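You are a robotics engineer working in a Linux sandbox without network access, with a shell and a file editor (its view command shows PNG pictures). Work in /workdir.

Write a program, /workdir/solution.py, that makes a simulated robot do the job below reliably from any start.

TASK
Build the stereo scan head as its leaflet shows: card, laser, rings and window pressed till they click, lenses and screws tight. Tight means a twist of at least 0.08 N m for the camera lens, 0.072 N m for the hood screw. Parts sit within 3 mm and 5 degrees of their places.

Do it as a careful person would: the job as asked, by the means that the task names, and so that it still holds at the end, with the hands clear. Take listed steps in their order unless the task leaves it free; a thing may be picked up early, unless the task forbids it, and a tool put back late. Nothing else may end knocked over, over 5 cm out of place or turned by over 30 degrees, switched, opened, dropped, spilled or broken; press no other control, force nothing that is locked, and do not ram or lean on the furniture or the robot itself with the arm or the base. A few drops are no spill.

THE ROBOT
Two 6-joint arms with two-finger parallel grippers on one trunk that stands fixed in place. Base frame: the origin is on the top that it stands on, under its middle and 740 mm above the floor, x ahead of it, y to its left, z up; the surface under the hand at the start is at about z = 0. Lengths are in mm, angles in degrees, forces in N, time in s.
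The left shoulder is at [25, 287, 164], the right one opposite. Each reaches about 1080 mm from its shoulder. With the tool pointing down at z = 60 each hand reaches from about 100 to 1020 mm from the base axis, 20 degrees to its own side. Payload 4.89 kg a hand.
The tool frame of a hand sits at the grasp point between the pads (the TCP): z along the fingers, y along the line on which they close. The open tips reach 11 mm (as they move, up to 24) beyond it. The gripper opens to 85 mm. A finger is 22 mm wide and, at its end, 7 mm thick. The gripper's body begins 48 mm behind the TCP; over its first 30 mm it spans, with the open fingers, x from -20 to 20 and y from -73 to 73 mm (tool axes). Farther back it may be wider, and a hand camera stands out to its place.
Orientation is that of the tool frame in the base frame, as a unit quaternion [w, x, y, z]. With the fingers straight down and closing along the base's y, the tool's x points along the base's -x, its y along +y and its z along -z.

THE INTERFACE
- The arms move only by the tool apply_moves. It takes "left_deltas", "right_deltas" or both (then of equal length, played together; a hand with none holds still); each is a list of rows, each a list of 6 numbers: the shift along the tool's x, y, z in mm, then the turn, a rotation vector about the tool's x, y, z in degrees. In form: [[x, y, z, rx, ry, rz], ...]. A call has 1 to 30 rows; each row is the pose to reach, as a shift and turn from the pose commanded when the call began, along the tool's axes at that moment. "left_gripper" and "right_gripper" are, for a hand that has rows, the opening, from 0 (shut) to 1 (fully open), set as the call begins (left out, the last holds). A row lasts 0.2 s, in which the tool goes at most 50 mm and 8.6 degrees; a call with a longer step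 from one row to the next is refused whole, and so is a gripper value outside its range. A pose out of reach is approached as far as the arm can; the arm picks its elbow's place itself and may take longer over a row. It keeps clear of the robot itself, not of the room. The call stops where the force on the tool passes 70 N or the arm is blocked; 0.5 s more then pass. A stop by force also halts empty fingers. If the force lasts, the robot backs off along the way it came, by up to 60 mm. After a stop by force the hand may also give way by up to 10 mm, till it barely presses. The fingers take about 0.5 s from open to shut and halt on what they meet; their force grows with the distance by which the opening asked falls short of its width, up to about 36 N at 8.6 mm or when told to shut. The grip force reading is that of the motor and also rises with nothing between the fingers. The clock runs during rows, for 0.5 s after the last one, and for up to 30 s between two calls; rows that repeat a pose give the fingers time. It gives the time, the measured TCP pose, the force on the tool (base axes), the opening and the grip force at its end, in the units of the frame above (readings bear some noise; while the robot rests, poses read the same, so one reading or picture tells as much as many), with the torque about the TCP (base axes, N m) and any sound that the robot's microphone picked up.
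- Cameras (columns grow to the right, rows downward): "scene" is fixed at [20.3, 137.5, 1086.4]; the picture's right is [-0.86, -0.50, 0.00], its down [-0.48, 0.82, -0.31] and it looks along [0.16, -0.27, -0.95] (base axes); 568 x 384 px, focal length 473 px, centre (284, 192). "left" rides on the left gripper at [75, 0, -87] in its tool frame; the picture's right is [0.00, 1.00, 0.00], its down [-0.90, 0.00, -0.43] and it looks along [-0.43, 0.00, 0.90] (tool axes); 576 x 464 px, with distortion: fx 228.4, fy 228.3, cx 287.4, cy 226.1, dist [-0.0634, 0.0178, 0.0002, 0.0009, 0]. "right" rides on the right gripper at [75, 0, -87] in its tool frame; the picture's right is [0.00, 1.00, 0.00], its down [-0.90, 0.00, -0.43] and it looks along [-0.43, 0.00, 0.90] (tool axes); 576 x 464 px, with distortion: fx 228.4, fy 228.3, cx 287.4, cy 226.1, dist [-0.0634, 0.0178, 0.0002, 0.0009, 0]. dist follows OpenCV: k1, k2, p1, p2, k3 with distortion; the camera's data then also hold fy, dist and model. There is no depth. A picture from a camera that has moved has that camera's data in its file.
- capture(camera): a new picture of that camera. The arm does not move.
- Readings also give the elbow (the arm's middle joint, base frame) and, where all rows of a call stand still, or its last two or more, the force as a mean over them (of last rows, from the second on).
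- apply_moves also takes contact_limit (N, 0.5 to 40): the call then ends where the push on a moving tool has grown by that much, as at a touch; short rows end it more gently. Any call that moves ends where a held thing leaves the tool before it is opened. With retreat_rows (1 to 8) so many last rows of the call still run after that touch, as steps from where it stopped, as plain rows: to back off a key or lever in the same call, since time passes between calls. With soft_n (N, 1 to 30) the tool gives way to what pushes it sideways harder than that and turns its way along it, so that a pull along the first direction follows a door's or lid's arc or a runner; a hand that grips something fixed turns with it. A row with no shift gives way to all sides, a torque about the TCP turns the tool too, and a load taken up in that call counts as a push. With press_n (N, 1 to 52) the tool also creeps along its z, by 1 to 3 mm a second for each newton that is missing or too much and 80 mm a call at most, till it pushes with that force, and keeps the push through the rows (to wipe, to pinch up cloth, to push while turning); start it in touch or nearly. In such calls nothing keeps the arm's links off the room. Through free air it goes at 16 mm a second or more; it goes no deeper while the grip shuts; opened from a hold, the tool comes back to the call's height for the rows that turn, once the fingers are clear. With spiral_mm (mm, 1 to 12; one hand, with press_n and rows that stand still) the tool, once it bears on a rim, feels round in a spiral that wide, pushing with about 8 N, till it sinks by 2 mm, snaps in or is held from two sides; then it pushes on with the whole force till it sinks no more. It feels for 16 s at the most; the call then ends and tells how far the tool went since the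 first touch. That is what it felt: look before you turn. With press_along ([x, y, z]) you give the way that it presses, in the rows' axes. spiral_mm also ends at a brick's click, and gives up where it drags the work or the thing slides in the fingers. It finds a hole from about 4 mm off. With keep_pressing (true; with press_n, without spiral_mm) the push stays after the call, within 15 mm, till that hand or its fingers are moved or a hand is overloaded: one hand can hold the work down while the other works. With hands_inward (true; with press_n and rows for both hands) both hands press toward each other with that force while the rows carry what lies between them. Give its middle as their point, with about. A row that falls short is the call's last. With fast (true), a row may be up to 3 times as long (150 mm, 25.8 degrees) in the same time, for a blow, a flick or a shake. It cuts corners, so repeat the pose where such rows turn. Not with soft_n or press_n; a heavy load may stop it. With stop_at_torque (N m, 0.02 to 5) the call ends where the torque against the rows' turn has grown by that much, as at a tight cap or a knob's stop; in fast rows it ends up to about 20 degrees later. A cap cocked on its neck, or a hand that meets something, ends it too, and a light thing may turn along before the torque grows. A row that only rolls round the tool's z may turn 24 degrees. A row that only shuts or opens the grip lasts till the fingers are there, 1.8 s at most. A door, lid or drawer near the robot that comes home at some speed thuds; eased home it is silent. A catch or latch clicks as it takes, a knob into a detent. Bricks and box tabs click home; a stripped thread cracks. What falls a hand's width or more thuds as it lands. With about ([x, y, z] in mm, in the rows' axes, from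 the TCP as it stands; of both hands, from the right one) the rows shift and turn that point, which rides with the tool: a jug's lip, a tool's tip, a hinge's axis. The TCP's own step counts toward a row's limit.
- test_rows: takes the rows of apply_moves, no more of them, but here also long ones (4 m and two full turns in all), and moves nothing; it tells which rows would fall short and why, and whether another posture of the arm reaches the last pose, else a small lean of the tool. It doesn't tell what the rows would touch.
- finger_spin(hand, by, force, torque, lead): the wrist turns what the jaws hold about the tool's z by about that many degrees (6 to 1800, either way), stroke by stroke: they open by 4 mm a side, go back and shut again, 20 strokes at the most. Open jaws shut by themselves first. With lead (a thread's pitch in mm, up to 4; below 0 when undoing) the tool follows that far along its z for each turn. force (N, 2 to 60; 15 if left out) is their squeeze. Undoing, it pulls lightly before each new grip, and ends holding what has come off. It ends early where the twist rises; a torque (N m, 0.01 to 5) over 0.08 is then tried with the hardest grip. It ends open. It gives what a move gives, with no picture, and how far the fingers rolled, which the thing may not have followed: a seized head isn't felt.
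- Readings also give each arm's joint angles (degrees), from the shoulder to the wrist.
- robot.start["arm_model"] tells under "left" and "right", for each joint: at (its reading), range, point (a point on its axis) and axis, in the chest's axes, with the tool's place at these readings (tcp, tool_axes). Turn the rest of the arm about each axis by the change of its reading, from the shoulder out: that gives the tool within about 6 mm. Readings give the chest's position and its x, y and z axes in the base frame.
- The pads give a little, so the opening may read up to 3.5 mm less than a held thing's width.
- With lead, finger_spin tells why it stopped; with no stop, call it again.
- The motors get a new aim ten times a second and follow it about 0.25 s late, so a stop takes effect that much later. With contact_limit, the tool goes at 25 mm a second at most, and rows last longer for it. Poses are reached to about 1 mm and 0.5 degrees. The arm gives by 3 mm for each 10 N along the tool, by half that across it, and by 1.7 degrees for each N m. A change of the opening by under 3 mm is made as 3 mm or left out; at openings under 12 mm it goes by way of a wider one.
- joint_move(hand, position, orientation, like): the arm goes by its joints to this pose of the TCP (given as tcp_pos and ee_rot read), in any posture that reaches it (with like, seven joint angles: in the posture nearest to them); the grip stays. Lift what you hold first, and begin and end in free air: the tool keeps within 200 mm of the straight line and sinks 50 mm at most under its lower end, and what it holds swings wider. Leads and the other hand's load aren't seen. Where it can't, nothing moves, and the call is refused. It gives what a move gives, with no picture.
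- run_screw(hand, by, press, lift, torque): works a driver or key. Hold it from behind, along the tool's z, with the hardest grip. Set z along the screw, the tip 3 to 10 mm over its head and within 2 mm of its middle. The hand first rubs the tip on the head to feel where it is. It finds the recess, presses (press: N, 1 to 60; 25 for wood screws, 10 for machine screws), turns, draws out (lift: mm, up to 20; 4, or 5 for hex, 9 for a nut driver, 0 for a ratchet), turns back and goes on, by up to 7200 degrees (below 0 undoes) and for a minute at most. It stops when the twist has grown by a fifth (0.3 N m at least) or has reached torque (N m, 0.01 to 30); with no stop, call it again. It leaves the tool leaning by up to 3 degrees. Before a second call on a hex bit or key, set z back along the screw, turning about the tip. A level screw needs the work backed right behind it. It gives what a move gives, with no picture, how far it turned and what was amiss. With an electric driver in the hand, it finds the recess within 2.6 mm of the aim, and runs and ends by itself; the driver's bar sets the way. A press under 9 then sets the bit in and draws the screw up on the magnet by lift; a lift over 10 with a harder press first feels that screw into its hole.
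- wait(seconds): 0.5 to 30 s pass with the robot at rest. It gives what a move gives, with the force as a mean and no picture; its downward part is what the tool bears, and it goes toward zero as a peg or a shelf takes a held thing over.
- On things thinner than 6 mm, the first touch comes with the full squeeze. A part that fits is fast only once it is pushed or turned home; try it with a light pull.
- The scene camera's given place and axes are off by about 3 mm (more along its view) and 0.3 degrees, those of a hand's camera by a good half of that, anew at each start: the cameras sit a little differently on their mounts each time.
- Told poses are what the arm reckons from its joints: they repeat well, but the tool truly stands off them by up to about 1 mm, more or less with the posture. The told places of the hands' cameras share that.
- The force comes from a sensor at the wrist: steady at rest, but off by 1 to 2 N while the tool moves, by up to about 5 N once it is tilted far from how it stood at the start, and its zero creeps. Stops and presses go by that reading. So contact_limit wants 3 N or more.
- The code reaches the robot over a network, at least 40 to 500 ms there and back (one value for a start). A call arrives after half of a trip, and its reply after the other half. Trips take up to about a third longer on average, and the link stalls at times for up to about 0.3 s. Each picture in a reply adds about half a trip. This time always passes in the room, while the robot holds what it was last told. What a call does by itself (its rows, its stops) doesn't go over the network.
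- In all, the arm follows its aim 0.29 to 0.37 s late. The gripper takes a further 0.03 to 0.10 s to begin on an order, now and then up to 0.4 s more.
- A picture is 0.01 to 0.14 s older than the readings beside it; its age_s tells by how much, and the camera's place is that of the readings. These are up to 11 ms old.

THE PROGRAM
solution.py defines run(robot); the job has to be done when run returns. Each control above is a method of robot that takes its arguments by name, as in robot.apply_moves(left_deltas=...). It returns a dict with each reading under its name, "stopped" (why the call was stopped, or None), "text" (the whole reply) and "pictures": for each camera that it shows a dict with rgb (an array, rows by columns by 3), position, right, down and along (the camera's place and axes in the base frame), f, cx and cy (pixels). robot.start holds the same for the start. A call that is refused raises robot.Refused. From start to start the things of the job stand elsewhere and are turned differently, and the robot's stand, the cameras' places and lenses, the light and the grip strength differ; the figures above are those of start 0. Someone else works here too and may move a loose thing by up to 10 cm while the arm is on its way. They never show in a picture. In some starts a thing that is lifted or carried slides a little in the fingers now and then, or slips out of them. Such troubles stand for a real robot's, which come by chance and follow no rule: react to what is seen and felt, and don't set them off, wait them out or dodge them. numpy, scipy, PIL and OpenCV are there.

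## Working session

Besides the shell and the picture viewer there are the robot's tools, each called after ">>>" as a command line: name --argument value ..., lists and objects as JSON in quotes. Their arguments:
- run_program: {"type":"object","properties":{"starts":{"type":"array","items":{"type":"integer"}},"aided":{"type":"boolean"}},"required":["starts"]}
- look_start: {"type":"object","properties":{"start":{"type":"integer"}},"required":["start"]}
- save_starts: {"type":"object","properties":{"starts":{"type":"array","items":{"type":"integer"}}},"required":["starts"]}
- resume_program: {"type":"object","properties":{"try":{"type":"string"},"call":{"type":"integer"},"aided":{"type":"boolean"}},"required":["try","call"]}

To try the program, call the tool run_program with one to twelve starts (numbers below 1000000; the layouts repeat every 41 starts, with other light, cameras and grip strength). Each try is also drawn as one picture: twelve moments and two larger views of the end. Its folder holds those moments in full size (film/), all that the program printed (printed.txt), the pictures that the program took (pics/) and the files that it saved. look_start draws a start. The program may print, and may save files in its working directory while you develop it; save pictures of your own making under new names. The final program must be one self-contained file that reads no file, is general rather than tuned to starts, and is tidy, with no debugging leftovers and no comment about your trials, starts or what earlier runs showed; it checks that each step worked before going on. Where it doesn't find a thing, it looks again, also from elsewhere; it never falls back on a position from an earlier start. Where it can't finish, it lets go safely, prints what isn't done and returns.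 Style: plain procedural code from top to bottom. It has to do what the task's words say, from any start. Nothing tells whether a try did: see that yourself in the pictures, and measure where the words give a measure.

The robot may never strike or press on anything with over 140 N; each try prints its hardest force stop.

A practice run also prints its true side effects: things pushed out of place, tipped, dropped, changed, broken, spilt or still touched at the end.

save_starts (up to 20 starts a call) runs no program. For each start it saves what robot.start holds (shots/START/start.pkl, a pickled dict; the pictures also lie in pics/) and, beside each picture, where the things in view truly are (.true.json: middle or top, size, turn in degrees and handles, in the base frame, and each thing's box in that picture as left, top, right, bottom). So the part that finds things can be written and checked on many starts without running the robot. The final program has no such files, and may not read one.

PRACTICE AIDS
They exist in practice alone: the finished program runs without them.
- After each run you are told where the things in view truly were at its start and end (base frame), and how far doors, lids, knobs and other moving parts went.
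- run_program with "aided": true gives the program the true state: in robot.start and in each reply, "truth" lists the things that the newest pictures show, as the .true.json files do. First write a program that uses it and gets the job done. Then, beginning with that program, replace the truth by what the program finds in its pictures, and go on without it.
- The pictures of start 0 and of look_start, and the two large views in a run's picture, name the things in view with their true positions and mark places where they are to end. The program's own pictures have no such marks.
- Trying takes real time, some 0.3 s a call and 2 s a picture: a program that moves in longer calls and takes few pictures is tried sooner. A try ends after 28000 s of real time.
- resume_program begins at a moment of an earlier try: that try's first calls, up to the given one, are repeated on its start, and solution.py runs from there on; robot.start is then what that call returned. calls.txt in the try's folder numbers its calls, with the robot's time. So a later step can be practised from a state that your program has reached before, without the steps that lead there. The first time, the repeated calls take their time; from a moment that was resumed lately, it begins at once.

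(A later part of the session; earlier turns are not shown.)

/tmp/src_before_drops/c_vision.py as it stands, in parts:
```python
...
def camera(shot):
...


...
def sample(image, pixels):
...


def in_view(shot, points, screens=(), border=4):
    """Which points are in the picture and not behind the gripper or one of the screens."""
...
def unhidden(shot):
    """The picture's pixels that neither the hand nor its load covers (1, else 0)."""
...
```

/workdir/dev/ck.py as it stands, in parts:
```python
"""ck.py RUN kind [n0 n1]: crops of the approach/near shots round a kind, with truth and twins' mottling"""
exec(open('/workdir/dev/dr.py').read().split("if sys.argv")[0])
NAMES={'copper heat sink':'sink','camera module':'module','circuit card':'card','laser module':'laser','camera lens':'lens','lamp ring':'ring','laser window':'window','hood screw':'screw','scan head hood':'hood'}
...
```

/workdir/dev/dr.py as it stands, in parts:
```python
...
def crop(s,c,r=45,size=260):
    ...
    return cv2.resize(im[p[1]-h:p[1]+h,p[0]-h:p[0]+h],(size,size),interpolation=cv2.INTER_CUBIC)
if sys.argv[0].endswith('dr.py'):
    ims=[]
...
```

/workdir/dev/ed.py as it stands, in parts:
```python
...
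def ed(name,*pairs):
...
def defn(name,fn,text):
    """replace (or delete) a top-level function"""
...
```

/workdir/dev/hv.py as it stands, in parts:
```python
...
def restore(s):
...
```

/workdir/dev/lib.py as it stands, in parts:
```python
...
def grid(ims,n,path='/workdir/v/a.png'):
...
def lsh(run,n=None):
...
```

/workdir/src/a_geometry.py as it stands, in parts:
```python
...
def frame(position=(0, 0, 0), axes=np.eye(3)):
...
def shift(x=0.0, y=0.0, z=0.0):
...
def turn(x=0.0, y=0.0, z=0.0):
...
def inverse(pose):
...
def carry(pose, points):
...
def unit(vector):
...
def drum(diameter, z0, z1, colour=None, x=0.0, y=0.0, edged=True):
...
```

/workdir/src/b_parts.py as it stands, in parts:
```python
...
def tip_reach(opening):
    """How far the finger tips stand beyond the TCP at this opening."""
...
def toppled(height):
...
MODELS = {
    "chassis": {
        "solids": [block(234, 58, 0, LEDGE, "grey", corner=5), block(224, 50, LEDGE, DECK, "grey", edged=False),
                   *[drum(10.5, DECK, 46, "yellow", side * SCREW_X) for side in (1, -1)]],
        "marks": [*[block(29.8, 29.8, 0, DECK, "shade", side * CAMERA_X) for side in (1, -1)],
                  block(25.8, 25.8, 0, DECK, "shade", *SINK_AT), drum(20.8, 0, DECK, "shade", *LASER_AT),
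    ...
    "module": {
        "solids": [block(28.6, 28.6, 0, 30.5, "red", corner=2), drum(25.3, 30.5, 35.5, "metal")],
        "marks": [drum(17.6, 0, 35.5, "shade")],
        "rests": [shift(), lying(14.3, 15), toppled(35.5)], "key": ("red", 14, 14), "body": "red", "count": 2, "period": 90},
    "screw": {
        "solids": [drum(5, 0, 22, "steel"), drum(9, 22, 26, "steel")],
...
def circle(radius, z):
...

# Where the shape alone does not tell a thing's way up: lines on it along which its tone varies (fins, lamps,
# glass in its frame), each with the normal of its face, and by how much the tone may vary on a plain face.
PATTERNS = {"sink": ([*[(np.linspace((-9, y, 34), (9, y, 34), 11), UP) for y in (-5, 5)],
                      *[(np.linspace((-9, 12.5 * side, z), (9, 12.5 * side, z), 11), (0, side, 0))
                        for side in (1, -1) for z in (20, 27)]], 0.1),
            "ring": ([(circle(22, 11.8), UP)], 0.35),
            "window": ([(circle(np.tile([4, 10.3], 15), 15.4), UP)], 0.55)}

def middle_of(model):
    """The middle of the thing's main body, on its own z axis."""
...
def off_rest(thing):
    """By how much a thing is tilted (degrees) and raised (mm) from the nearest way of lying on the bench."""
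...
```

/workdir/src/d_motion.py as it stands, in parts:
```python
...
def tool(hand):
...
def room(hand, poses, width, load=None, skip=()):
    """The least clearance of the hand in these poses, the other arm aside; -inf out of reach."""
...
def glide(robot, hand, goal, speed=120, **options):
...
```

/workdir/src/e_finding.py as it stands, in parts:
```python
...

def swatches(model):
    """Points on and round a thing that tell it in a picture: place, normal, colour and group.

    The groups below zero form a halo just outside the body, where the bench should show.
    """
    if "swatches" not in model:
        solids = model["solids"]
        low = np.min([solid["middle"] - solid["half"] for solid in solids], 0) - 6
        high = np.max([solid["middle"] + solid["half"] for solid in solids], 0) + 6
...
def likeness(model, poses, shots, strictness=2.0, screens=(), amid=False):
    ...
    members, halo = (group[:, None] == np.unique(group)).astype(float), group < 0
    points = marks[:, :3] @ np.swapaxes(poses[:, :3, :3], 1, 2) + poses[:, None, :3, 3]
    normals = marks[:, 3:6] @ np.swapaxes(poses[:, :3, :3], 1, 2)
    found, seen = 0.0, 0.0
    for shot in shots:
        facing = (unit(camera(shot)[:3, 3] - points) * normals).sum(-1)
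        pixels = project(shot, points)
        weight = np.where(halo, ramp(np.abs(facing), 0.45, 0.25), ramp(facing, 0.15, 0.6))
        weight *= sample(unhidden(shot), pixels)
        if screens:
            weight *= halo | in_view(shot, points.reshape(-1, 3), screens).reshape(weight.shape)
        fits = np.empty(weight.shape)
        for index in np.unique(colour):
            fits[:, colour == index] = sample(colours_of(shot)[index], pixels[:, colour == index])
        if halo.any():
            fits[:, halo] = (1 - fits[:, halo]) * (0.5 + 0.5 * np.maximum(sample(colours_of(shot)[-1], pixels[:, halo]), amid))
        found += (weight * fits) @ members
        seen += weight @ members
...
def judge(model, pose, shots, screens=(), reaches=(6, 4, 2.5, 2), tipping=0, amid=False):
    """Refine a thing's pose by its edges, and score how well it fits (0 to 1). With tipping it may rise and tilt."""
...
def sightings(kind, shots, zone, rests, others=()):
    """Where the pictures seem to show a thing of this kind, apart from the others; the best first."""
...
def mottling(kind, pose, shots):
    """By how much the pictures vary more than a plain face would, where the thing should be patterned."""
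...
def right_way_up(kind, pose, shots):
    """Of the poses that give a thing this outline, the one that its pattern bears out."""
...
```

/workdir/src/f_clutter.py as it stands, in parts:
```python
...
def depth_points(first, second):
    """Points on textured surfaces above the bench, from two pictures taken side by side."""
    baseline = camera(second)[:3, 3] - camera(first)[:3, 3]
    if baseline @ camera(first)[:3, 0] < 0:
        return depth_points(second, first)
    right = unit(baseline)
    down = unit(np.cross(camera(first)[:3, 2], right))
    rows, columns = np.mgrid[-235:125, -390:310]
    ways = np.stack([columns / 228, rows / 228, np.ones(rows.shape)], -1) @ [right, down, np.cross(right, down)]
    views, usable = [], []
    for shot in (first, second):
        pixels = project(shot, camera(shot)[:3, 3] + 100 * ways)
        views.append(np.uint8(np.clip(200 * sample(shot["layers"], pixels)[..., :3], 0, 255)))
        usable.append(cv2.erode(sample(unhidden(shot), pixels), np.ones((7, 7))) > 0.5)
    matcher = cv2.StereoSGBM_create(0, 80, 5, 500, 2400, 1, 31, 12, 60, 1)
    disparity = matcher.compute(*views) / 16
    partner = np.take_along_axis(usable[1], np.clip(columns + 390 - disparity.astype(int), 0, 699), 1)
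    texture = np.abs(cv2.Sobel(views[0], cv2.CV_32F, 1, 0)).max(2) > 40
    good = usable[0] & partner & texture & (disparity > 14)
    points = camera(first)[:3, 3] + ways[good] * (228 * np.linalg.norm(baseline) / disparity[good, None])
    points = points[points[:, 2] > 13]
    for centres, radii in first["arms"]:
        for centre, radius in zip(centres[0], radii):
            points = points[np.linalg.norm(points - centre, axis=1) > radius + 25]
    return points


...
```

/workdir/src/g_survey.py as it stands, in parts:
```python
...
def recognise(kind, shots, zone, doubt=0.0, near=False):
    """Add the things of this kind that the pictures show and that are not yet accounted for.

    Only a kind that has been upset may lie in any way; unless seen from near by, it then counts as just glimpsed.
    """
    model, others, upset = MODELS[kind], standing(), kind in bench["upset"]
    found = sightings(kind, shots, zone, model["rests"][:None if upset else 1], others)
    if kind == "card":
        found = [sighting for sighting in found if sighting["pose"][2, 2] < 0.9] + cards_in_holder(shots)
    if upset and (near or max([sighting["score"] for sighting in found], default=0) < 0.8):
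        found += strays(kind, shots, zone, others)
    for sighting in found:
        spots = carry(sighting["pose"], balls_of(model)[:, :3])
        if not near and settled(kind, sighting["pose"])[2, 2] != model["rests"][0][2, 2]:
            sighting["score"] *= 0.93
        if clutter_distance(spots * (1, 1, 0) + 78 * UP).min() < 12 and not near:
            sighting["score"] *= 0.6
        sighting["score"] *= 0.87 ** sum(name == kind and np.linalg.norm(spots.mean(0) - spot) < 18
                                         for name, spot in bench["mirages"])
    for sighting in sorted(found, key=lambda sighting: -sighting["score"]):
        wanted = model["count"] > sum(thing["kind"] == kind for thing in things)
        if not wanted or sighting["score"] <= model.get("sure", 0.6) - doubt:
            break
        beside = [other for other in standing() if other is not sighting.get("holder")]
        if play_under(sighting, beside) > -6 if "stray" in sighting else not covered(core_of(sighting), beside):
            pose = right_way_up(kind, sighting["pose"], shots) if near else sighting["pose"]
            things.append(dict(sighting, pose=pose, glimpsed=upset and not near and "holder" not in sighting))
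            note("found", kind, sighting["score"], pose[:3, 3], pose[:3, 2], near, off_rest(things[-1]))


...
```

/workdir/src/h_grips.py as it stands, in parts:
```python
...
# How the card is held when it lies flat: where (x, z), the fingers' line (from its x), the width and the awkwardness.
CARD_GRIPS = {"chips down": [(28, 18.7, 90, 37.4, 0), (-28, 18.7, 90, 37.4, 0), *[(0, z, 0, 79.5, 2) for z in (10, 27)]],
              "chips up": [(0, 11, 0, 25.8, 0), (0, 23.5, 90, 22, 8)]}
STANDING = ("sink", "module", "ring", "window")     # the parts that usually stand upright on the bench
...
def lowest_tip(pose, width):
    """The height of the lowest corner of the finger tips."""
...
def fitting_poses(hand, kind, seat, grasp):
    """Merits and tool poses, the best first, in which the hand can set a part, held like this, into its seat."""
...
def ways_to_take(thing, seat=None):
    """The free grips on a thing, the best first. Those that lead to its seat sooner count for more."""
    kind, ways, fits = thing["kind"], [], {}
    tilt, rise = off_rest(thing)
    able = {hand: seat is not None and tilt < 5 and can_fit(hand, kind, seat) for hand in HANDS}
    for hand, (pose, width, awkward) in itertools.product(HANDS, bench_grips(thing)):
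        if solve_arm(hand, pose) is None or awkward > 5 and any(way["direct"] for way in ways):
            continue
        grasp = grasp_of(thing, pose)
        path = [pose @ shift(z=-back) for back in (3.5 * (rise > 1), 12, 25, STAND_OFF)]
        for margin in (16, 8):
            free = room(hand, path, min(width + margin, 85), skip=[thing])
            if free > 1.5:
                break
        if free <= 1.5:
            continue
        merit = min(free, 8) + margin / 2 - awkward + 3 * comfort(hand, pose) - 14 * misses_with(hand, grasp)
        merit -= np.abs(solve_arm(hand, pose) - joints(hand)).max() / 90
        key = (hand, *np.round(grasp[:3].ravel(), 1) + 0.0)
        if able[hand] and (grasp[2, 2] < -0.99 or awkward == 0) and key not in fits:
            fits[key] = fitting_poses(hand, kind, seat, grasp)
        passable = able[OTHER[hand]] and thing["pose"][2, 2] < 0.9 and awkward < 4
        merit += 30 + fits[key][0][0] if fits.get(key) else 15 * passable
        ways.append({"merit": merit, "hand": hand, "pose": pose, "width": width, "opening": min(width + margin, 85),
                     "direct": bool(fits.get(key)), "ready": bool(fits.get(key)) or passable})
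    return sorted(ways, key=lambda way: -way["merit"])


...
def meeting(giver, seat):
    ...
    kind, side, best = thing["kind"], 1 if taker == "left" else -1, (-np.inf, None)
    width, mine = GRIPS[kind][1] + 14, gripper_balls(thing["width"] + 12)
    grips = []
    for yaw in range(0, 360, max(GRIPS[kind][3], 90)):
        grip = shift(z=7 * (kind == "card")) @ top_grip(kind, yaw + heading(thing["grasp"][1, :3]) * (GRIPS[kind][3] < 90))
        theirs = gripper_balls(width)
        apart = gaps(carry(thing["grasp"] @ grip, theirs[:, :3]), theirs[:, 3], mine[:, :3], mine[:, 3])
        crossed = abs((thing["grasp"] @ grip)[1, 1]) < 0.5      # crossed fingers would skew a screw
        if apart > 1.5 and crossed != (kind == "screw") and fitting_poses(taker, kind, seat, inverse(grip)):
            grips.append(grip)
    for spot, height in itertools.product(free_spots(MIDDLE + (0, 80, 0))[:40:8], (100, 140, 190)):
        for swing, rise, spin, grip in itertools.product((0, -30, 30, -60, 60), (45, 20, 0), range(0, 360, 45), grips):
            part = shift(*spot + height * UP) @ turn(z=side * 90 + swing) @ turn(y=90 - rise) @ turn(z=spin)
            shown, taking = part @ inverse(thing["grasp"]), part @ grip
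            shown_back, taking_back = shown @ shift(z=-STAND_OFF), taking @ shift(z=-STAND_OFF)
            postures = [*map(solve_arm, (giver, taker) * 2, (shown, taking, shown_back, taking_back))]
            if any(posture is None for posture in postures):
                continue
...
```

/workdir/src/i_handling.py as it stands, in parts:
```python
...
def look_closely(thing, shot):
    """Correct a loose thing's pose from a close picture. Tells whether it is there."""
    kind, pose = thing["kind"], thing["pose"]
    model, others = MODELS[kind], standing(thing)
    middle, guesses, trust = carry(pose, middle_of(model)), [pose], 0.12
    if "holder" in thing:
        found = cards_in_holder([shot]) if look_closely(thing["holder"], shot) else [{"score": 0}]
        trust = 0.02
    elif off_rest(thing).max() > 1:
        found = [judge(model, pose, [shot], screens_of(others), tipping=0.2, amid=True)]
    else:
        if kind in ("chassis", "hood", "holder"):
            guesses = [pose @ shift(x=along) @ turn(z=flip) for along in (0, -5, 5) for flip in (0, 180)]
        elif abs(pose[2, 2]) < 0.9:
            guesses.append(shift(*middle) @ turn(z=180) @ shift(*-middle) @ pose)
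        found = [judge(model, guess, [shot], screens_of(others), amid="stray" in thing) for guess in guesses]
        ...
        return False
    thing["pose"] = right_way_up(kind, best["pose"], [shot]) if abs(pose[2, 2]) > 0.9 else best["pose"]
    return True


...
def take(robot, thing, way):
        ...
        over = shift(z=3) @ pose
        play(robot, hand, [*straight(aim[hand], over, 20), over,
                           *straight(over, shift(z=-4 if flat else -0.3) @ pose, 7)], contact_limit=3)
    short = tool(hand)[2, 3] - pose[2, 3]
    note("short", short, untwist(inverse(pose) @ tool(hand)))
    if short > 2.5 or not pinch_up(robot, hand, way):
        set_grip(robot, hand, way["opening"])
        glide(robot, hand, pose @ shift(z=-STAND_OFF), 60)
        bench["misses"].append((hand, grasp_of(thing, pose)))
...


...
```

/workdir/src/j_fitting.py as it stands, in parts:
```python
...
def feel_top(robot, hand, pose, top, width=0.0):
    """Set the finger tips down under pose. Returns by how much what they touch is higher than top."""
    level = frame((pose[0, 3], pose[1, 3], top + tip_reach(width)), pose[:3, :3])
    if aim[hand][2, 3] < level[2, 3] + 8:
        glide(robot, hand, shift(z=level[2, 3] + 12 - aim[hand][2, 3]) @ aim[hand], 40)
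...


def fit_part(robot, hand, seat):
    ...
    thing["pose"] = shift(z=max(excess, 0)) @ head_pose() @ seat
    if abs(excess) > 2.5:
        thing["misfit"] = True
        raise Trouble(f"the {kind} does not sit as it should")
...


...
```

View /workdir/v/a.png

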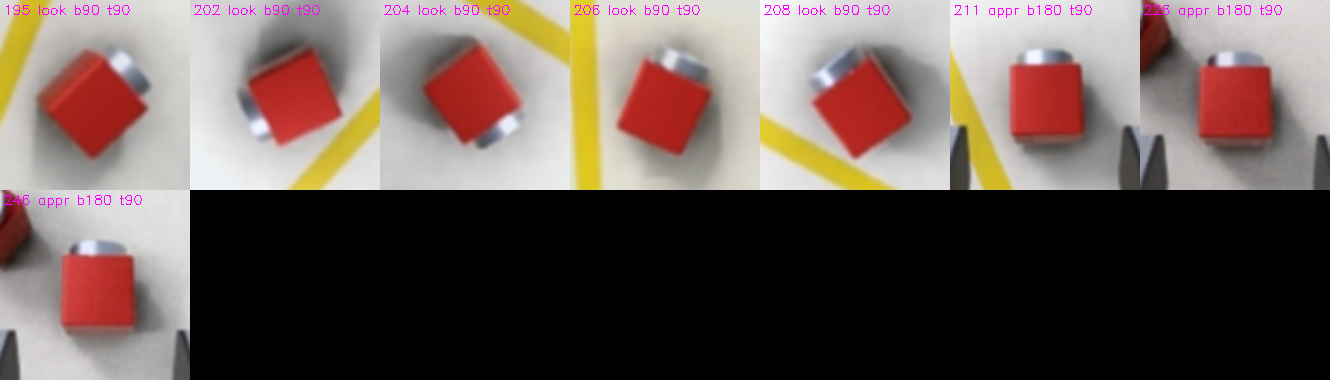

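```bash
cd /workdir; for s in 0 1 4 5 7 13; do grep -B7 "missed the" runs/038_start$s/log.txt | grep -E "gripper': 0.0}|short|missed|handover" | sed 's/apply_moves//; s/left_mean.*//; s/{.*}//' | cut -c1-100 | tr '\n' ' ' | sed "s/missed the \([a-z]*\)/missed the \1\n/g; s/  */ /g" | sed "s/^/$s: /"; done; python3 dev/ck.py 038_start5 card 90 265 60
```

```text
0:  > short -0.41 [-0.21 0.1 0.47 0.23 -0.1 -0.2 ] #406 872.6 r:[403.2, 71.6, 27.1] F[1.2, -1.1, 0.5] w44.0 > TROUBLE the right hand missed the module
0:  > short -0.22 [-0.9 -0.03 0.03 -0.06 -0.3 0.11] #422 919.1 l:[399.6, 67.3, 27.1] F[-0.8, 1.2, 3.6] w42.8 > TROUBLE the left hand missed the module
0:  1:  > handover [ -0.02 -1.06 -19. -0.22 -0.04 0.09] > TROUBLE the right hand missed the module
1:  > handover [ 0.2 0.11 -16.86 0.05 0.19 -0.06] > TROUBLE the right hand missed the module
1:  4:  > handover [ 0.28 -0.41 -0.43 0.06 0.06 0.05] #401 848.0 l:[236.0, 142.0, 115.9] F[1.3, -2.7, 6.9] w25.9 > TROUBLE the left hand missed the laser
4:  5:  > short -0.14 [-0.03 -0.12 0.16 0.01 0.03 -0.17] #117 271.3 l:[343.0, -217.5, 42.5] F[0.1, 3.5, 7.5] w0.0 > TROUBLE the left hand missed the card
5:  > short -0.28 [ 0.83 -0.07 0.05 -0.25 -0.02 0.08] #128 300.4 r:[336.7, -212.7, 41.8] F[-0.7, 1.5, 7.0] w0.0 > TROUBLE the right hand missed the card
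5:  7:  > handover [-0.25 0.1 -0.53 -0.22 -0.1 -0.06] #337 761.5 r:[349.9, -16.1, 121.1] F[-3.8, 2.3, 2.7] w30.0 > TROUBLE the right hand missed the window
7:  13:  > short 0.1 [-0.08 -0.56 -0.1 0.36 -0.07 -0.06] #421 1005.5 r:[585.4, 77.2, 24.3] F[-1.4, -0.1, 5.7] w0.0 > TROUBLE the right hand missed the ring
13:  
```

View /workdir/v/a.png

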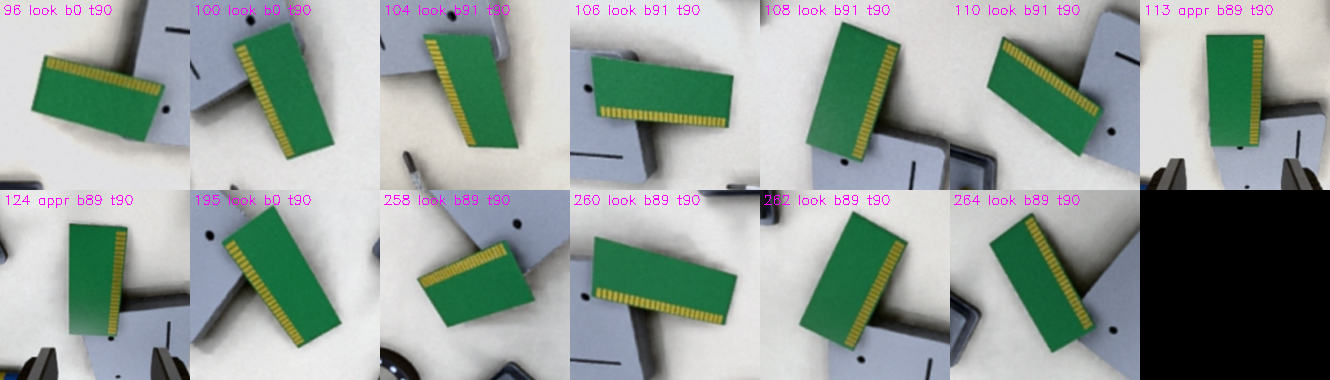

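```bash
cd /workdir; f(){ awk -v a=$2 -v b=$3 '/^#/{n=substr($1,2)+0} n>=a&&n<=b' runs/$1/log.txt | sed 's/stops so far: [0-9]*, the hardest at [0-9]* N//; s/apply_moves//; s/left_mean.*//; s/_deltas//; s/stopped in row.*STOP:/ST:/' | cut -c1-${4:-120}; }; declare -f f > dev/f.sh; f 038_start5 114 118; python3 dev/ck.py 038_start0 module 380 440 40; cp v/a.png v/b.png; for s in 7 9 13; do echo "-- $s"; dev/sm 038_start$s 'head |touch|rose|calib|close (hol|cha)|TRUE held|short|probe \[[-0-9. ]*\] \[.*\] [5-9]' 115 | sed -n '/===== . window/,$p' | head -42; done
```

```text
#114 264.8  {'left': 1} l:[346.8, -205.5, 79.9] F[0.7, 0.7, 0.6] w54.0  
#115 267.1  {'left': 5, 'contact_limit': 5} l:[344.5, -215.4, 47.3] F[0.9, 1.1, 0.8] w54.0  
#116 269.3  {'left': 6, 'contact_limit': 3} l:[343.2, -217.1, 39.4] F[0.4, 0.5, 0.6] w54.0  
  > short -0.14 [-0.03 -0.12  0.16  0.01  0.03 -0.17]
#117 271.3  {'left': 1, 'left_gripper': 0.0} l:[343.0, -217.5, 42.5] F[0.1, 3.5, 7.5] w0.0 
#118 273.3  {'left': 1, 'left_gripper': 0.628235294117647} l:[342.9, -217.5, 42.5] F[0.8, 1.1, 0.7] w54.0 
-- 7
===== 4 window 292
 > way window left 57.38 True 42 0.0
 > close window [0.92 0.92] 0.93 [ 0.57 -0.9 0. 0. 0. 0. ]
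 > INJECT window [ 241.11 -219.43 74.57] 66
 > TROUBLE the window slipped out of the left hand
 TRUE window [403.0, -154.0, 14.0] t 90
 TRUE window [403.0, -154.0, 14.0] t 90 e[ 9 7 -6] t180
 TRUE window [403.0, -154.0, 14.0] t 90 e[ 0 -1 -1] t90
 > way window left -12.4 False 23.4 20.0
 > close window [0.99 0.99 0.94 0.92 0.57 0.52] 0.99 [ 0. 0. 0.19 0.44 -0. -0. ]
 > handover [-0.25 0.1 -0.53 -0.22 -0.1 -0.06]
 > TROUBLE the right hand missed the window
 > way window right 33.07 False 42 0.0
 > close window [0.87 0.83 0.87 0.82 0.5 0.48] 0.97 [ 0. 3.79 0.7 0.2 0. -0. ]
 > handover [-0.27 0.36 0.01 0.01 -0.1 0.03]
 > way window left 57.55 True 42 0.0
 > close window [0.78 0.78] 0.89 [ 0.2 -0.34 0. 0. 0. 0. ]
 > way window left 33.61 False 42 40.0
 > close window [0.87 0.87] 0.87 [-0.22 -0.47 0. 0. 0. 0. ]
 > handover [-0.8 -0.32 0.19 0.24 -0.14 0.25]
 > way window right 57.55 True 42 0.0
 > close window [0.91 0.91] 0.88 [-0.17 0.57 0. 0. 0. 0. ]
 > probe [0. 0.] [0.22 0.16] 0.6
 > pressed 24 True -2.2
 > top -1.02
 > fitted window -1.02
 > RESULT window True
===== 5 ring 421
 > way ring right 58.61 True 68 0.0
 > close ring [0.81 0.81] 0.92 [0.09 1.03 0. 0. 0. 0. ]
 > INJECT ring [421.36 67.59 94.6 ] 55
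 > TROUBLE the ring slipped out of the right hand
 TRUE ring [397.0, 32.0, 6.0] t 0 e[-1 1 0] t0
 TRUE ring [440.0, 262.0, 6.0] t 0 e[ -44 -229 0] t0
 TRUE ring [397.0, 32.0, 6.0] t 0 e[-1 1 0] t0
 > way ring right 58.88 True 68 0.0
 > close ring [0.75 0.75] 0.83 [-0.09 -0.31 0. 0. 0. 0. ]
 > probe [0. 0.] [-0.33 -0.24] 0.6
 > pressed 24 True -0.4
 > fitted ring 0.0
 > RESULT ring True
-- 9
===== 4 window 266
 > way window left 2.14 rough 53.17 39.05
 > close window [0.78 0.79] 0.62 [ 1.36 -0.94 0. 0. 0. 0. ]
 > INJECT window [ 111.54 -288.07 69.15] 57
 > TROUBLE the window slipped out of the left hand
 TRUE module [252.0, -94.0, 24.0] t 0 e[235 288 -10] t90
 TRUE module [486.0, 194.0, 15.0] t 90 e[ 1 0 -1] t90
 TRUE window [388.0, -485.0, 8.0] t 180 e[-1 -2 0] t180
 TRUE window [388.0, -485.0, 8.0] t 180 e[-1 -2 0] t180
 > way window right 33.49 False 42 40.0
 > close window [0.85 0.71 0.19] 0.98 [-0.83 -0.86 -0. 0. 0. 0. ]
 > way window right 55.73 True 42 0.0
 > close window [0.64 0.54] 0.81 [ 0.63 -0.93 -0. 0. 0. 0. ]
 > probe [-0.2 0.8] [-0.47 0.32] 4.9
 > probe [ 0.6 -0.8] [ 0.4 -0.6] 4.9
 > probe [-1. -0.6] [-1.21 -0.86] 4.9
 > probe [0.6 1. ] [0.25 1. ] 4.7
 > probe [ 1.4 -0.4] [ 1.9 -0.55] 4.8
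 > probe [-1.6 0. ] [-1.08 0.24] 4.8
 > probe [-0.4 -1. ] [-0.6 -0.58] 4.8
 > probe [-0.6 1.2] [-0.87 0.43] 4.7
 > probe [ 1. -1.] [ 0.7 -0.71] 4.6
 > probe [ 0. -1.2] [ 0.09 -0.9 ] 4.6
 > probe [1. 1.] [0.94 0.88] 4.7
 > probe [-1.8 -0.2] [-1.52 -1.35] 4.4
 > probe [-0.6 1.2] [-0.72 2.43] 4.6
 > probe [-1.8 0.6] [-1.86 0.76] 4.4
 > TROUBLE the window does not go in
 > way window right 56.99 True 42 0.0
 > close window [0.7 0.66] 0.88 [-0.61 0.36 0. 0. 0. 0. ]
 > TROUBLE the window does not go in
 TRUE module [253.0, -92.0, 24.0] t 0 e[234 286 -10] t90
 TRUE module [486.0, 194.0, 15.0] t 90 e[ 1 0 -1] t90
 TRUE window [441.0, -400.0, 8.0] t 180 e[-1 -2 0] t180
 > RESULT window False
-- 13
===== 4 window 269
 > way window left 54.69 True 42 0.0
 > close window [0.93 0.93] 0.91 [0.38 0.95 0. 0. 0. 0. ]
 > INJECT window [ 152.39 -133.68 119.64] 50
 > TROUBLE the window slipped out of the left hand
 TRUE module [231.0, 131.0, 15.0] t 90 e[ 1 -1 1] t84
 TRUE module [145.0, 117.0, 24.0] t 0 e[87 13 -8] t84
 TRUE window [395.0, -515.0, 8.0] t 180 e[ 0 -2 0] t180
 TRUE window [395.0, -515.0, 8.0] t 180 e[ 0 -1 0] t180
 > way window left 33.05 False 42 40.0
 > close window [0.93 0.81] 0.97 [0.95 0.05 0. 0. 0. 0. ]
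 > way window right 55.65 True 42 0.0
 > close window [0.68 0.53] 0.81 [-0.75 -0.04 -0. 0. 0. 0. ]
 > handover [ 1.04 0.3 -0.48 0.17 0.03 0.08]
 > way window left 57.17 True 42 0.0
 > close window [0.94 0.94] 0.92 [0.31 0.18 0. 0. 0. 0. ]
 > probe [0. 0.] [-1.23 0.47] 0.7
 > pressed 24 True -2.5
 > top -0.72
 > fitted window -0.72
 > RESULT window True
===== 5 ring 413
 > way ring right 58.36 True 68 0.0
 > close ring [0.8 0.8] 0.92 [-0.91 -0.67 0. 0. 0. 0. ]
 > TROUBLE the right hand missed the ring
 > way ring left 56.6 True 68 0.0
 > close ring [0.8 0.8] 0.9 [-0.52 -0.57 0. 0. 0. 0. ]
 > INJECT ring [444.71 117.2 80.44] 55
 > TROUBLE the ring slipped out of the left hand
 TRUE ring [457.0, 137.0, 6.0] t 0 e[ 2 -1 0] t0
 TRUE ring [518.0, 83.0, 6.0] t 0 e[-59 53 0] t0
 TRUE ring [457.0, 137.0, 6.0] t 0 e[ 61 -54 0] t0
 TRUE ring [518.0, 83.0, 6.0] t 0 e[0 0 0] t0
 > way ring left 56.17 True 68 0.0
 > close ring [0.76 0.76] 0.88 [ 0.24 -0.32 0. 0. 0. 0. ]
 > probe [0. 0.] [0.78 0.33] 0.6
 > pressed 24 False -0.6
 > pressed 32 False -0.7
 > TROUBLE the ring does not go in
 TRUE module [231.0, 131.0, 15.0] t 90 e[ 2 -1 -1] t90
 TRUE module [146.0, 115.0, 24.0] t 0 e[ 87 15 -10] t90
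 TRUE ring [457.0, 137.0, 6.0] t 0 e[ 44 -37 0] t0
```

View /workdir/v/b.png

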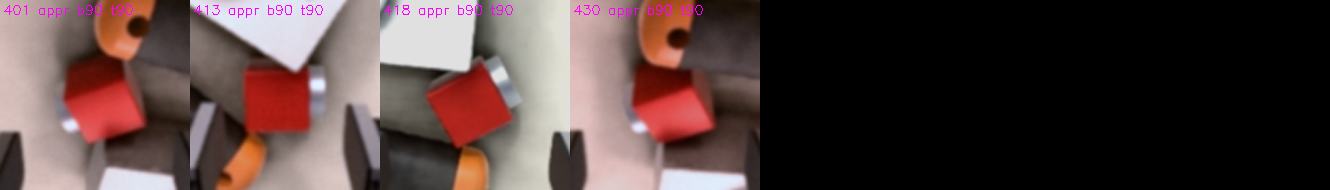

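```bash
cd /workdir; cat > dev/wu.py <<'E'
"""collect close shots of a kind with true tilt 0/180/90 -> /tmp/wu_kind.pkl"""
exec(open('/workdir/dev/dr.py').read().split("if sys.argv")[0])
NAMES={'copper heat sink':'sink','camera module':'module','lamp ring':'ring','laser window':'window'}
out={k:[] for k in NAMES.values()}
for run in sorted(glob.glob('/workdir/runs/03[678]*')):
    for f in sorted(glob.glob(run+'/sh/*.pkl')):
        s=pickle.load(open(f,'rb'))
        if s['by']=='survey' or s['by']=='calibrate' or not s.get('truth'): continue
        mount.update(s['mount']); tr=s['truth']; tr=tr['things'] if isinstance(tr,dict) else tr
        for u in tr:
            k=NAMES.get(u['name']); c=np.array(u['centre'],float)
            if not k or c[2]>19 or not in_view(s,c[None],s['load'],40)[0] or np.linalg.norm(camera(s)[:3,3]-c)>(215 if u['tilt'] else 175): continue
            if u['tilt']<3 and s['by']!='approach' and len(out[k])%2: continue
            out[k].append((f,u))
for k,v in out.items(): print(k,{t:sum(abs(u['tilt']-t)<8 for _,u in v) for t in (0,90,180)})
pickle.dump(out,open('/tmp/wu.pkl','wb'))
E
python3 dev/wu.py; cat > /tmp/t.py <<'E'
exec(open('/workdir/dev/dr.py').read().split("if sys.argv")[0])
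D=pickle.load(open('/tmp/wu.pkl','rb'))['window']; ims=[]; rng=np.random.default_rng(0)
for tilt,n in ((0,18),(180,18),(90,9)):
    L=[d for d in D if abs(d[1]['tilt']-tilt)<5]
    for i in rng.permutation(len(L))[:n]:
        f,u=L[i]; s=pickle.load(open(f,'rb')); mount.update(s['mount']); im=crop(s,np.array(u['centre'],float),20,150); cv2.putText(im,f"{f.split('start')[1].split('/')[0]} t{u['tilt']}",(3,14),0,0.45,(255,0,255),1); ims.append(im)
grid(ims,9)
E
python3 /tmp/t.py
```

```text
sink {0: 5, 90: 23, 180: 20}
module {0: 35, 90: 41, 180: 6}
ring {0: 31, 90: 0, 180: 0}
window {0: 11, 90: 8, 180: 14}
```

View /workdir/v/a.png

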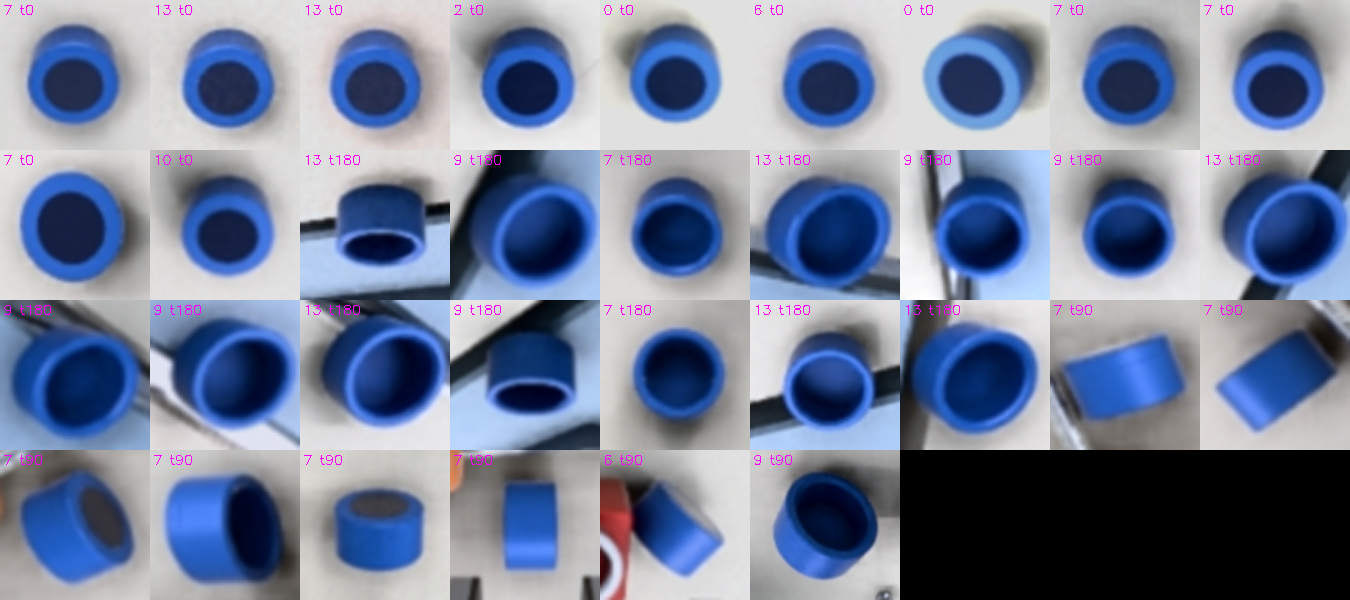

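```bash
cd /workdir; cat > /tmp/t.py <<'E'
exec(open('/workdir/dev/dr.py').read().split("if sys.argv")[0])
D=pickle.load(open('/tmp/wu.pkl','rb'))
M=MODELS['window']
for tilt in (0,180):
  out=[]
  for f,u in D['window']:
    if abs(u['tilt']-tilt)>5: continue
    s=pickle.load(open(f,'rb')); mount.update(s['mount']); c=np.array(u['centre'],float)
    r=[judge(M,shift(c[0],c[1],0)@rest,[s]) for rest in (shift(),toppled(15.4))]
    out.append(f"{r[0]['share']-r[1]['share']:+.2f}/{mottling('window',r[0]['pose'],[s])-mottling('window',r[1]['pose'],[s]):+.2f}")
  print(tilt,*out)
M=MODELS['module']
for colour in ('metal','steel'):
  M['solids'][1]['colour']=colour; M.pop('swatches',0)
  for tilt in (0,90,180):
    out=[]
    for f,u in D['module'][::1 if tilt else 2]:
        if abs(u['tilt']-tilt)>5: continue
        s=pickle.load(open(f,'rb')); mount.update(s['mount']); c=np.array(u['centre'],float)
        r=[max([x['score'] for x in sightings('module',[s],(c[0]-30,c[0]+30,c[1]-30,c[1]+30),[rest])],default=0) for rest in M['rests']]
        out.append(r)
    out=np.array(out); k=[0,90,180].index(tilt); print(colour,tilt,'mean',out.mean(0).round(2),'min',out[:,k].min().round(2),'margins',np.sort(out[:,k]-np.delete(out,k,1).max(1)).round(2)[:12])
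E
python3 /tmp/t.py
```

```text
0 +0.47/+0.35 +0.38/+0.36 +0.38/+0.43 +0.38/+0.13 +0.38/+0.07 +0.39/+0.35 +0.38/+0.11 +0.38/+0.06 +0.38/+0.31 +0.39/+0.40 +0.38/+0.09
180 -0.30/+0.05 -0.18/-0.07 -0.23/-0.12 -0.30/-0.03 -0.03/+0.22 -0.34/-0.10 -0.21/-0.07 -0.36/-0.08 -0.23/+0.07 -0.00/-0.06 -0.36/-0.02 -0.19/+0.26 -0.26/+0.01 -0.28/+0.03
metal 0 mean [0.78 0.53 0.45] min 0.28 margins [-0.25  0.14  0.2   0.23  0.25  0.25  0.26  0.27  0.29  0.29  0.29  0.29]
metal 90 mean [0.32 0.67 0.48] min 0.39 margins [-0.06 -0.06 -0.05 -0.05 -0.04 -0.02 -0.01  0.    0.01  0.02  0.02  0.03]
metal 180 mean [0.3  0.62 0.53] min 0.28 margins [-0.28 -0.13 -0.11 -0.07 -0.    0.06]
steel 0 mean [0.81 0.53 0.24] min 0.69 margins [0.2  0.23 0.24 0.24 0.25 0.26 0.26 0.28 0.28 0.28 0.29 0.29]
steel 90 mean [0.3  0.66 0.33] min 0.32 margins [-0.11 -0.09 -0.09 -0.07  0.03  0.04  0.05  0.05  0.08  0.13  0.19  0.2 ]
steel 180 mean [0.28 0.35 0.39] min 0.13 margins [-0.23 -0.11  0.02  0.04  0.09  0.44]
```

```bash
cd /workdir; ls runs | awk -F_ '{a[$1]=a[$1]" "substr($2,6)} END{for(k in a) print k":"a[k]}' | sort | tail -12; nproc; cat > /tmp/t.py <<'E'
exec(open('/workdir/dev/dr.py').read().split("if sys.argv")[0])
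from multiprocessing import Pool
def job(run):
    S=[s for s in lsh(run) if s['by']=='survey'][:26]; last=[s for s in lsh(run) if s['by'] not in('survey','calibrate')][0]; mount.update(last['mount'])
    S=[s for s in S if s['tool'][2,2]<-0.95]; M=MODELS['module']; out=run+' '
    for colour in ('metal','steel'):
        M['solids'][1]['colour']=colour; M.pop('swatches',0); F=[]
        for x in sightings('module',S,BENCH,M['rests'][:1]):
            if all(np.linalg.norm(x['pose'][:3,3]-y['pose'][:3,3])>15 for y in F): F.append(x)
        out+=str([round(float(x['score']),2) for x in F[:3]])
    return out
runs={}
for r in sorted(glob.glob('/workdir/runs/03[0-8]*')):
    if len(glob.glob(r+'/sh/*'))>36 and os.path.exists(r+'/sh/0005.pkl'): runs[int(r.split('start')[-1])%41]=os.path.basename(r)
with Pool(8) as p: print('\n'.join(p.map(job,list(runs.values()))))
E
python3 /tmp/t.py
```

```text
027: 8
028: 0 1 2
029: 0
030: 0 1 10 11 13 2 3 4 5 6 7 9
031: 0 1 11 14 2 3 5 6 7 9
032: 9
033: 0 1 2 3
034: 1 11 14 15 2 3 5 6 7 9
035: 0 1
036: 0 1
037: 0 10 13 15 2 4 5 6 7 9
038: 0 1 10 13 2 4 5 6 7 9
2
034_start11 [0.86, 0.86][0.86, 0.84]
038_start4 [0.84, 0.82][0.83, 0.79]
038_start5 [0.87, 0.85][0.84, 0.83]
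038_start6 [0.86, 0.84][0.84, 0.83]
038_start7 [0.88, 0.82][0.86, 0.82]
038_start0 [0.83, 0.81][0.77, 0.76]
038_start1 [0.85, 0.81][0.84, 0.8]
034_start14 [0.87, 0.83][0.87, 0.82]
038_start2 [0.89, 0.85][0.86, 0.85]
034_start3 [0.86, 0.78, 0.24][0.87, 0.85]
038_start9 [0.87, 0.83][0.86, 0.83]
034_start15 [0.89, 0.86][0.87, 0.82]
038_start10 [0.87, 0.83][0.85, 0.81]
038_start13 [0.89, 0.83][0.87, 0.82]
```

```bash
cd /workdir; cat > /tmp/e.py <<'E'
exec(open('/workdir/dev/ed.py').read())
ed('b_parts.py','drum(25.3, 30.5, 35.5, "metal")','drum(25.3, 30.5, 35.5, "steel")',
'''# Where the shape alone does not tell a thing's way up: lines on it along which its tone varies (fins, lamps,
# glass in its frame), each with the normal of its face, and by how much the tone may vary on a plain face.''',
'''# Where the edges alone do not tell a thing's way up: lines on it along which its tone varies (fins, lamps),
# each with the normal of its face, and by how much the tone may vary on a plain face.''',
'''            "ring": ([(circle(22, 11.8), UP)], 0.35),
            "window": ([(circle(np.tile([4, 10.3], 15), 15.4), UP)], 0.55)}''','''            "ring": ([(circle(22, 11.8), UP)], 0.35)}''')
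defn('e_finding.py','right_way_up','''
def twins_of(kind, pose):
    """The poses that give a thing the same outline: as it is, spun, flipped, and both."""
    middle = middle_of(MODELS[kind])
    return [pose @ shift(*middle) @ turn(x=flip) @ turn(z=spin * (kind == "sink")) @ shift(*-middle)
            for flip in (0, 180) for spin in (0, 90)]


def locate(thing, pose, shots):
    """Note a thing's new pose. Of twin poses it gets the one that these and the earlier pictures bear out."""
    kind, last = thing["kind"], thing["pose"]
    if kind in (*PATTERNS, "window"):
        pose = max(twins_of(kind, pose), key=lambda twin: abs(twin[:3, 0] @ last[:3, 0]) + 2 * twin[:3, 2] @ last[:3, 2])
        signs = [mottling(kind, twin, shots) if kind in PATTERNS else len(shots) * judge(MODELS[kind], twin, shots)["share"]
                 for twin in twins_of(kind, pose)]
        signs = np.array(signs) + 0.7 * thing.get("signs", 0) * (np.linalg.norm((pose - last)[:3, 3]) < 8)
        pose, thing["signs"] = twins_of(kind, pose)[signs.argmax()], signs[np.arange(4) ^ signs.argmax()]
    thing["pose"] = pose
''')
ed('g_survey.py','''            pose = right_way_up(kind, sighting["pose"], shots) if near else sighting["pose"]
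            things.append(dict(sighting, pose=pose, glimpsed=upset and not near and "holder" not in sighting))
            note("found", kind, sighting["score"], pose[:3, 3], pose[:3, 2], near, off_rest(things[-1]))
''','''            things.append(dict(sighting, glimpsed=upset and not near and "holder" not in sighting))
            if near:
                locate(things[-1], sighting["pose"], shots)
            note("found", kind, sighting["score"], things[-1]["pose"][:3, 3], things[-1]["pose"][:3, 2], near, off_rest(things[-1]))
''')
ed('i_handling.py','''    thing["pose"] = right_way_up(kind, best["pose"], [shot]) if abs(pose[2, 2]) > 0.9 else best["pose"]
''','''    locate(thing, best["pose"], [shot])
''',
'''contact_limit=3)
    short = tool(hand)[2, 3] - pose[2, 3]
''','''contact_limit=3)
    sweep = tip_reach(way["width"]) - tip_reach(way["opening"])     # the tips advance as they shut
    if flat and sweep > 1:
        glide(robot, hand, shift(z=sweep) @ aim[hand], 20)
    short = tool(hand)[2, 3] - pose[2, 3]
''')
ed('f_clutter.py','''    points = points[points[:, 2] > 13]
    for centres, radii in first["arms"]:
        for centre, radius in zip(centres[0], radii):
            points = points[np.linalg.norm(points - centre, axis=1) > radius + 25]
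    return points
''','''    points, eye = points[points[:, 2] > 13], camera(first)[:3, 3]
    for centres, radii in first["arms"]:
        for centre, radius in zip(centres[0], radii):
            points = points[np.linalg.norm(points - centre, axis=1) > radius + 25]
            if radius > 45:     # the smooth links give false depths
                points = points[np.linalg.norm(np.cross(unit(points - eye), centre - eye), axis=1) > radius]
    swept = np.hypot(points[:, 0] - SHOULDER[0], np.abs(points[:, 1]) + SHOULDER[1]) < 245
    return points[~swept | (points[:, 2] < 78)]
''')
ed('h_grips.py','''"chips down": [(28, 18.7, 90, 37.4, 0), (-28, 18.7, 90, 37.4, 0), *[(0, z, 0, 79.5, 2) for z in (10, 27)]],''',
'''"chips down": [*[(x, 18.7, 90, 37.4, 4 * (x == 0)) for x in (28, -28, 0)], *[(0, z, 0, 79.5, 2) for z in (10, 27)]],''',
'''        if free <= 1.5:
            continue
''','''        if free <= 1.5:
            continue
        if rise > 1:
            free = min(free, room(hand, path[:1], width, skip=[thing]))
''',
'''        passable = able[OTHER[hand]] and thing["pose"][2, 2] < 0.9 and awkward < 4
''','''        passable = (able[OTHER[hand]] or able[hand] and kind in STANDING) and thing["pose"][2, 2] < 0.9 and awkward < 4
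''',
'''        if apart > 1.5 and crossed != (kind == "screw") and fitting_poses(taker, kind, seat, inverse(grip)):
''','''        if apart > 1.5 and crossed != (kind == "screw") and (kind in STANDING or fitting_poses(taker, kind, seat, inverse(grip))):
''')
ed('j_fitting.py','''    level = frame((pose[0, 3], pose[1, 3], top + tip_reach(width)), pose[:3, :3])
''','''    level = pose @ shift(z=-tip_reach(width))
    level = shift(z=top - lowest_tip(level, width)) @ level
''','''    if abs(excess) > 2.5:
''','''    if abs(excess) > 2.5 + 4 * abs(goal[2, 0]):
''')
E
python3 /tmp/e.py; grep -n "right_way_up" -r src dev/*.py | cut -c1-80; cat dev/lib.py | head -4; cat dev/full.py; cat dev/header.txt; cat > /tmp/t.py <<'E'
exec(open('/workdir/dev/dr.py').read().split("if sys.argv")[0])
def note(*a): print('  >',*[np.round(x,2) if isinstance(x,(float,np.floating,np.ndarray)) else x for x in a])
for run in sorted(glob.glob('/workdir/runs/03[78]*')):
    S=lsh(os.path.basename(run)); G=[]
    for s in S:
        if s['by']=='look_round' and G and G[-1][-1]['by']=='look_round' and s['n']-G[-1][-1]['n']<=4 and s['hand']==G[-1][-1]['hand'] and len(s['things'])==len(G[-1][-1]['things']): G[-1].append(s)
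        else: G.append([s])
    for g in G:
        g=g[-4:]
        if len(g)<3 or g[0]['by']!='look_round': continue
        t=[t for t in g[0]['things'] if t['kind']=='module' and t.get('glimpsed')]
        if not t: continue
        c=carry(t[0]['pose'],(0,0,17)); tr=g[-1]['truth']; tr=tr['things'] if isinstance(tr,dict) else tr
        U=[u for u in tr if u['name']=='camera module' and np.linalg.norm(c-u['centre'])<40]
        if not U or np.linalg.norm(g[-1]['tool'][:2,3]-c[:2])>125: continue
        restore(g[0]); M=MODELS['module']; O=[x for x in things if np.linalg.norm(x['pose'][:3,3]-t[0]['pose'][:3,3])>1 and x['state']!='held']
        r=[max([x['score'] for x in sightings('module',g,(c[0]-40,c[0]+40,c[1]-40,c[1]+40),[rest],O)],default=0) for rest in M['rests']]
        print(os.path.basename(run),g[0]['n'],U[0]['tilt'],np.round(r,2))
E
python3 /tmp/t.py
```

```text
dev/ts.py:8:        v=best_shots(d['shots'],np.array(t['centre'])); m=middle_of(
import glob,pickle,json,sys,os,time
for _f in sorted(glob.glob('/workdir/src/*.py')): exec(compile(open(_f).read(),_f,'exec'))
np.set_printoptions(precision=2, suppress=True, linewidth=170)
def grid(ims,n,path='/workdir/v/a.png'):
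exec(open('/workdir/dev/dbg.py').read())
exec(open('/workdir/dev/drive.py').read())
"""Builds the stereo scan head as its leaflet shows.

The hand cameras look the bench over, and each part is found by its colours and edges. Then, step by step,
a part is picked up (passed from hand to hand if it lies on its side), felt into its seat, pressed till it
clicks or screwed tight with the fingers, and checked by touch.
"""
038_start0 322 90 [0.14 0.65 0.  ]
038_start0 503 90 [0.32 0.66 0.29]
038_start1 202 90 [0.31 0.73 0.77]
038_start10 436 0 [0.84 0.47 0.32]
038_start10 488 90 [0.43 0.76 0.35]
038_start13 192 90 [0.38 0.74 0.31]
038_start13 447 90 [0.37 0.57 0.17]
038_start13 546 90 [0.26 0.58 0.09]
038_start2 437 180 [0.   0.29 0.43]
038_start2 494 0 [0.83 0.45 0.  ]
038_start4 476 90 [0.42 0.67 0.34]
038_start5 288 0 [0.76 0.46 0.  ]
038_start6 489 0 [0.68 0.49 0.  ]
038_start6 541 90 [0.32 0.64 0.38]
038_start7 207 90 [0.34 0.77 0.33]
038_start9 181 90 [0.31 0.63 0.  ]
```

```bash
cd /workdir; cat > /tmp/e.py <<'E'
exec(open('/workdir/dev/ed.py').read())
ed('e_finding.py','''        weight *= sample(unhidden(shot), pixels)
''','''        weight *= sample(unhidden(shot), pixels) * (halo | (points[..., 2] > model.get("shaded below", -np.inf)))
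''')
ed('b_parts.py','''"body": "red", "count": 2, "period": 90},''','''"body": "red",
        "count": 2, "period": 90, "shaded below": 5},''')
ed('g_survey.py','''            sighting["score"] *= 0.93
''','''            sighting["score"] *= 0.93
        if sighting["pose"][2, 2] < -0.9:
            sighting["score"] *= 0.9
''')
E
python3 /tmp/e.py; python3 /tmp/t.py
```

```text
038_start0 322 90 [0.14 0.65 0.5 ]
038_start0 503 90 [0.32 0.66 0.53]
038_start1 202 90 [0.31 0.73 0.77]
038_start10 436 0 [0.84 0.47 0.57]
038_start10 488 90 [0.43 0.76 0.64]
038_start13 192 90 [0.38 0.74 0.55]
038_start13 447 90 [0.36 0.57 0.59]
038_start13 546 90 [0.26 0.58 0.63]
038_start2 437 180 [0.24 0.29 0.73]
038_start2 494 0 [0.83 0.45 0.57]
038_start4 476 90 [0.42 0.67 0.64]
038_start5 288 0 [0.77 0.46 0.3 ]
038_start6 489 0 [0.68 0.49 0.59]
038_start6 541 90 [0.32 0.65 0.55]
038_start7 207 90 [0.35 0.77 0.5 ]
038_start9 181 90 [0.31 0.64 0.59]
```

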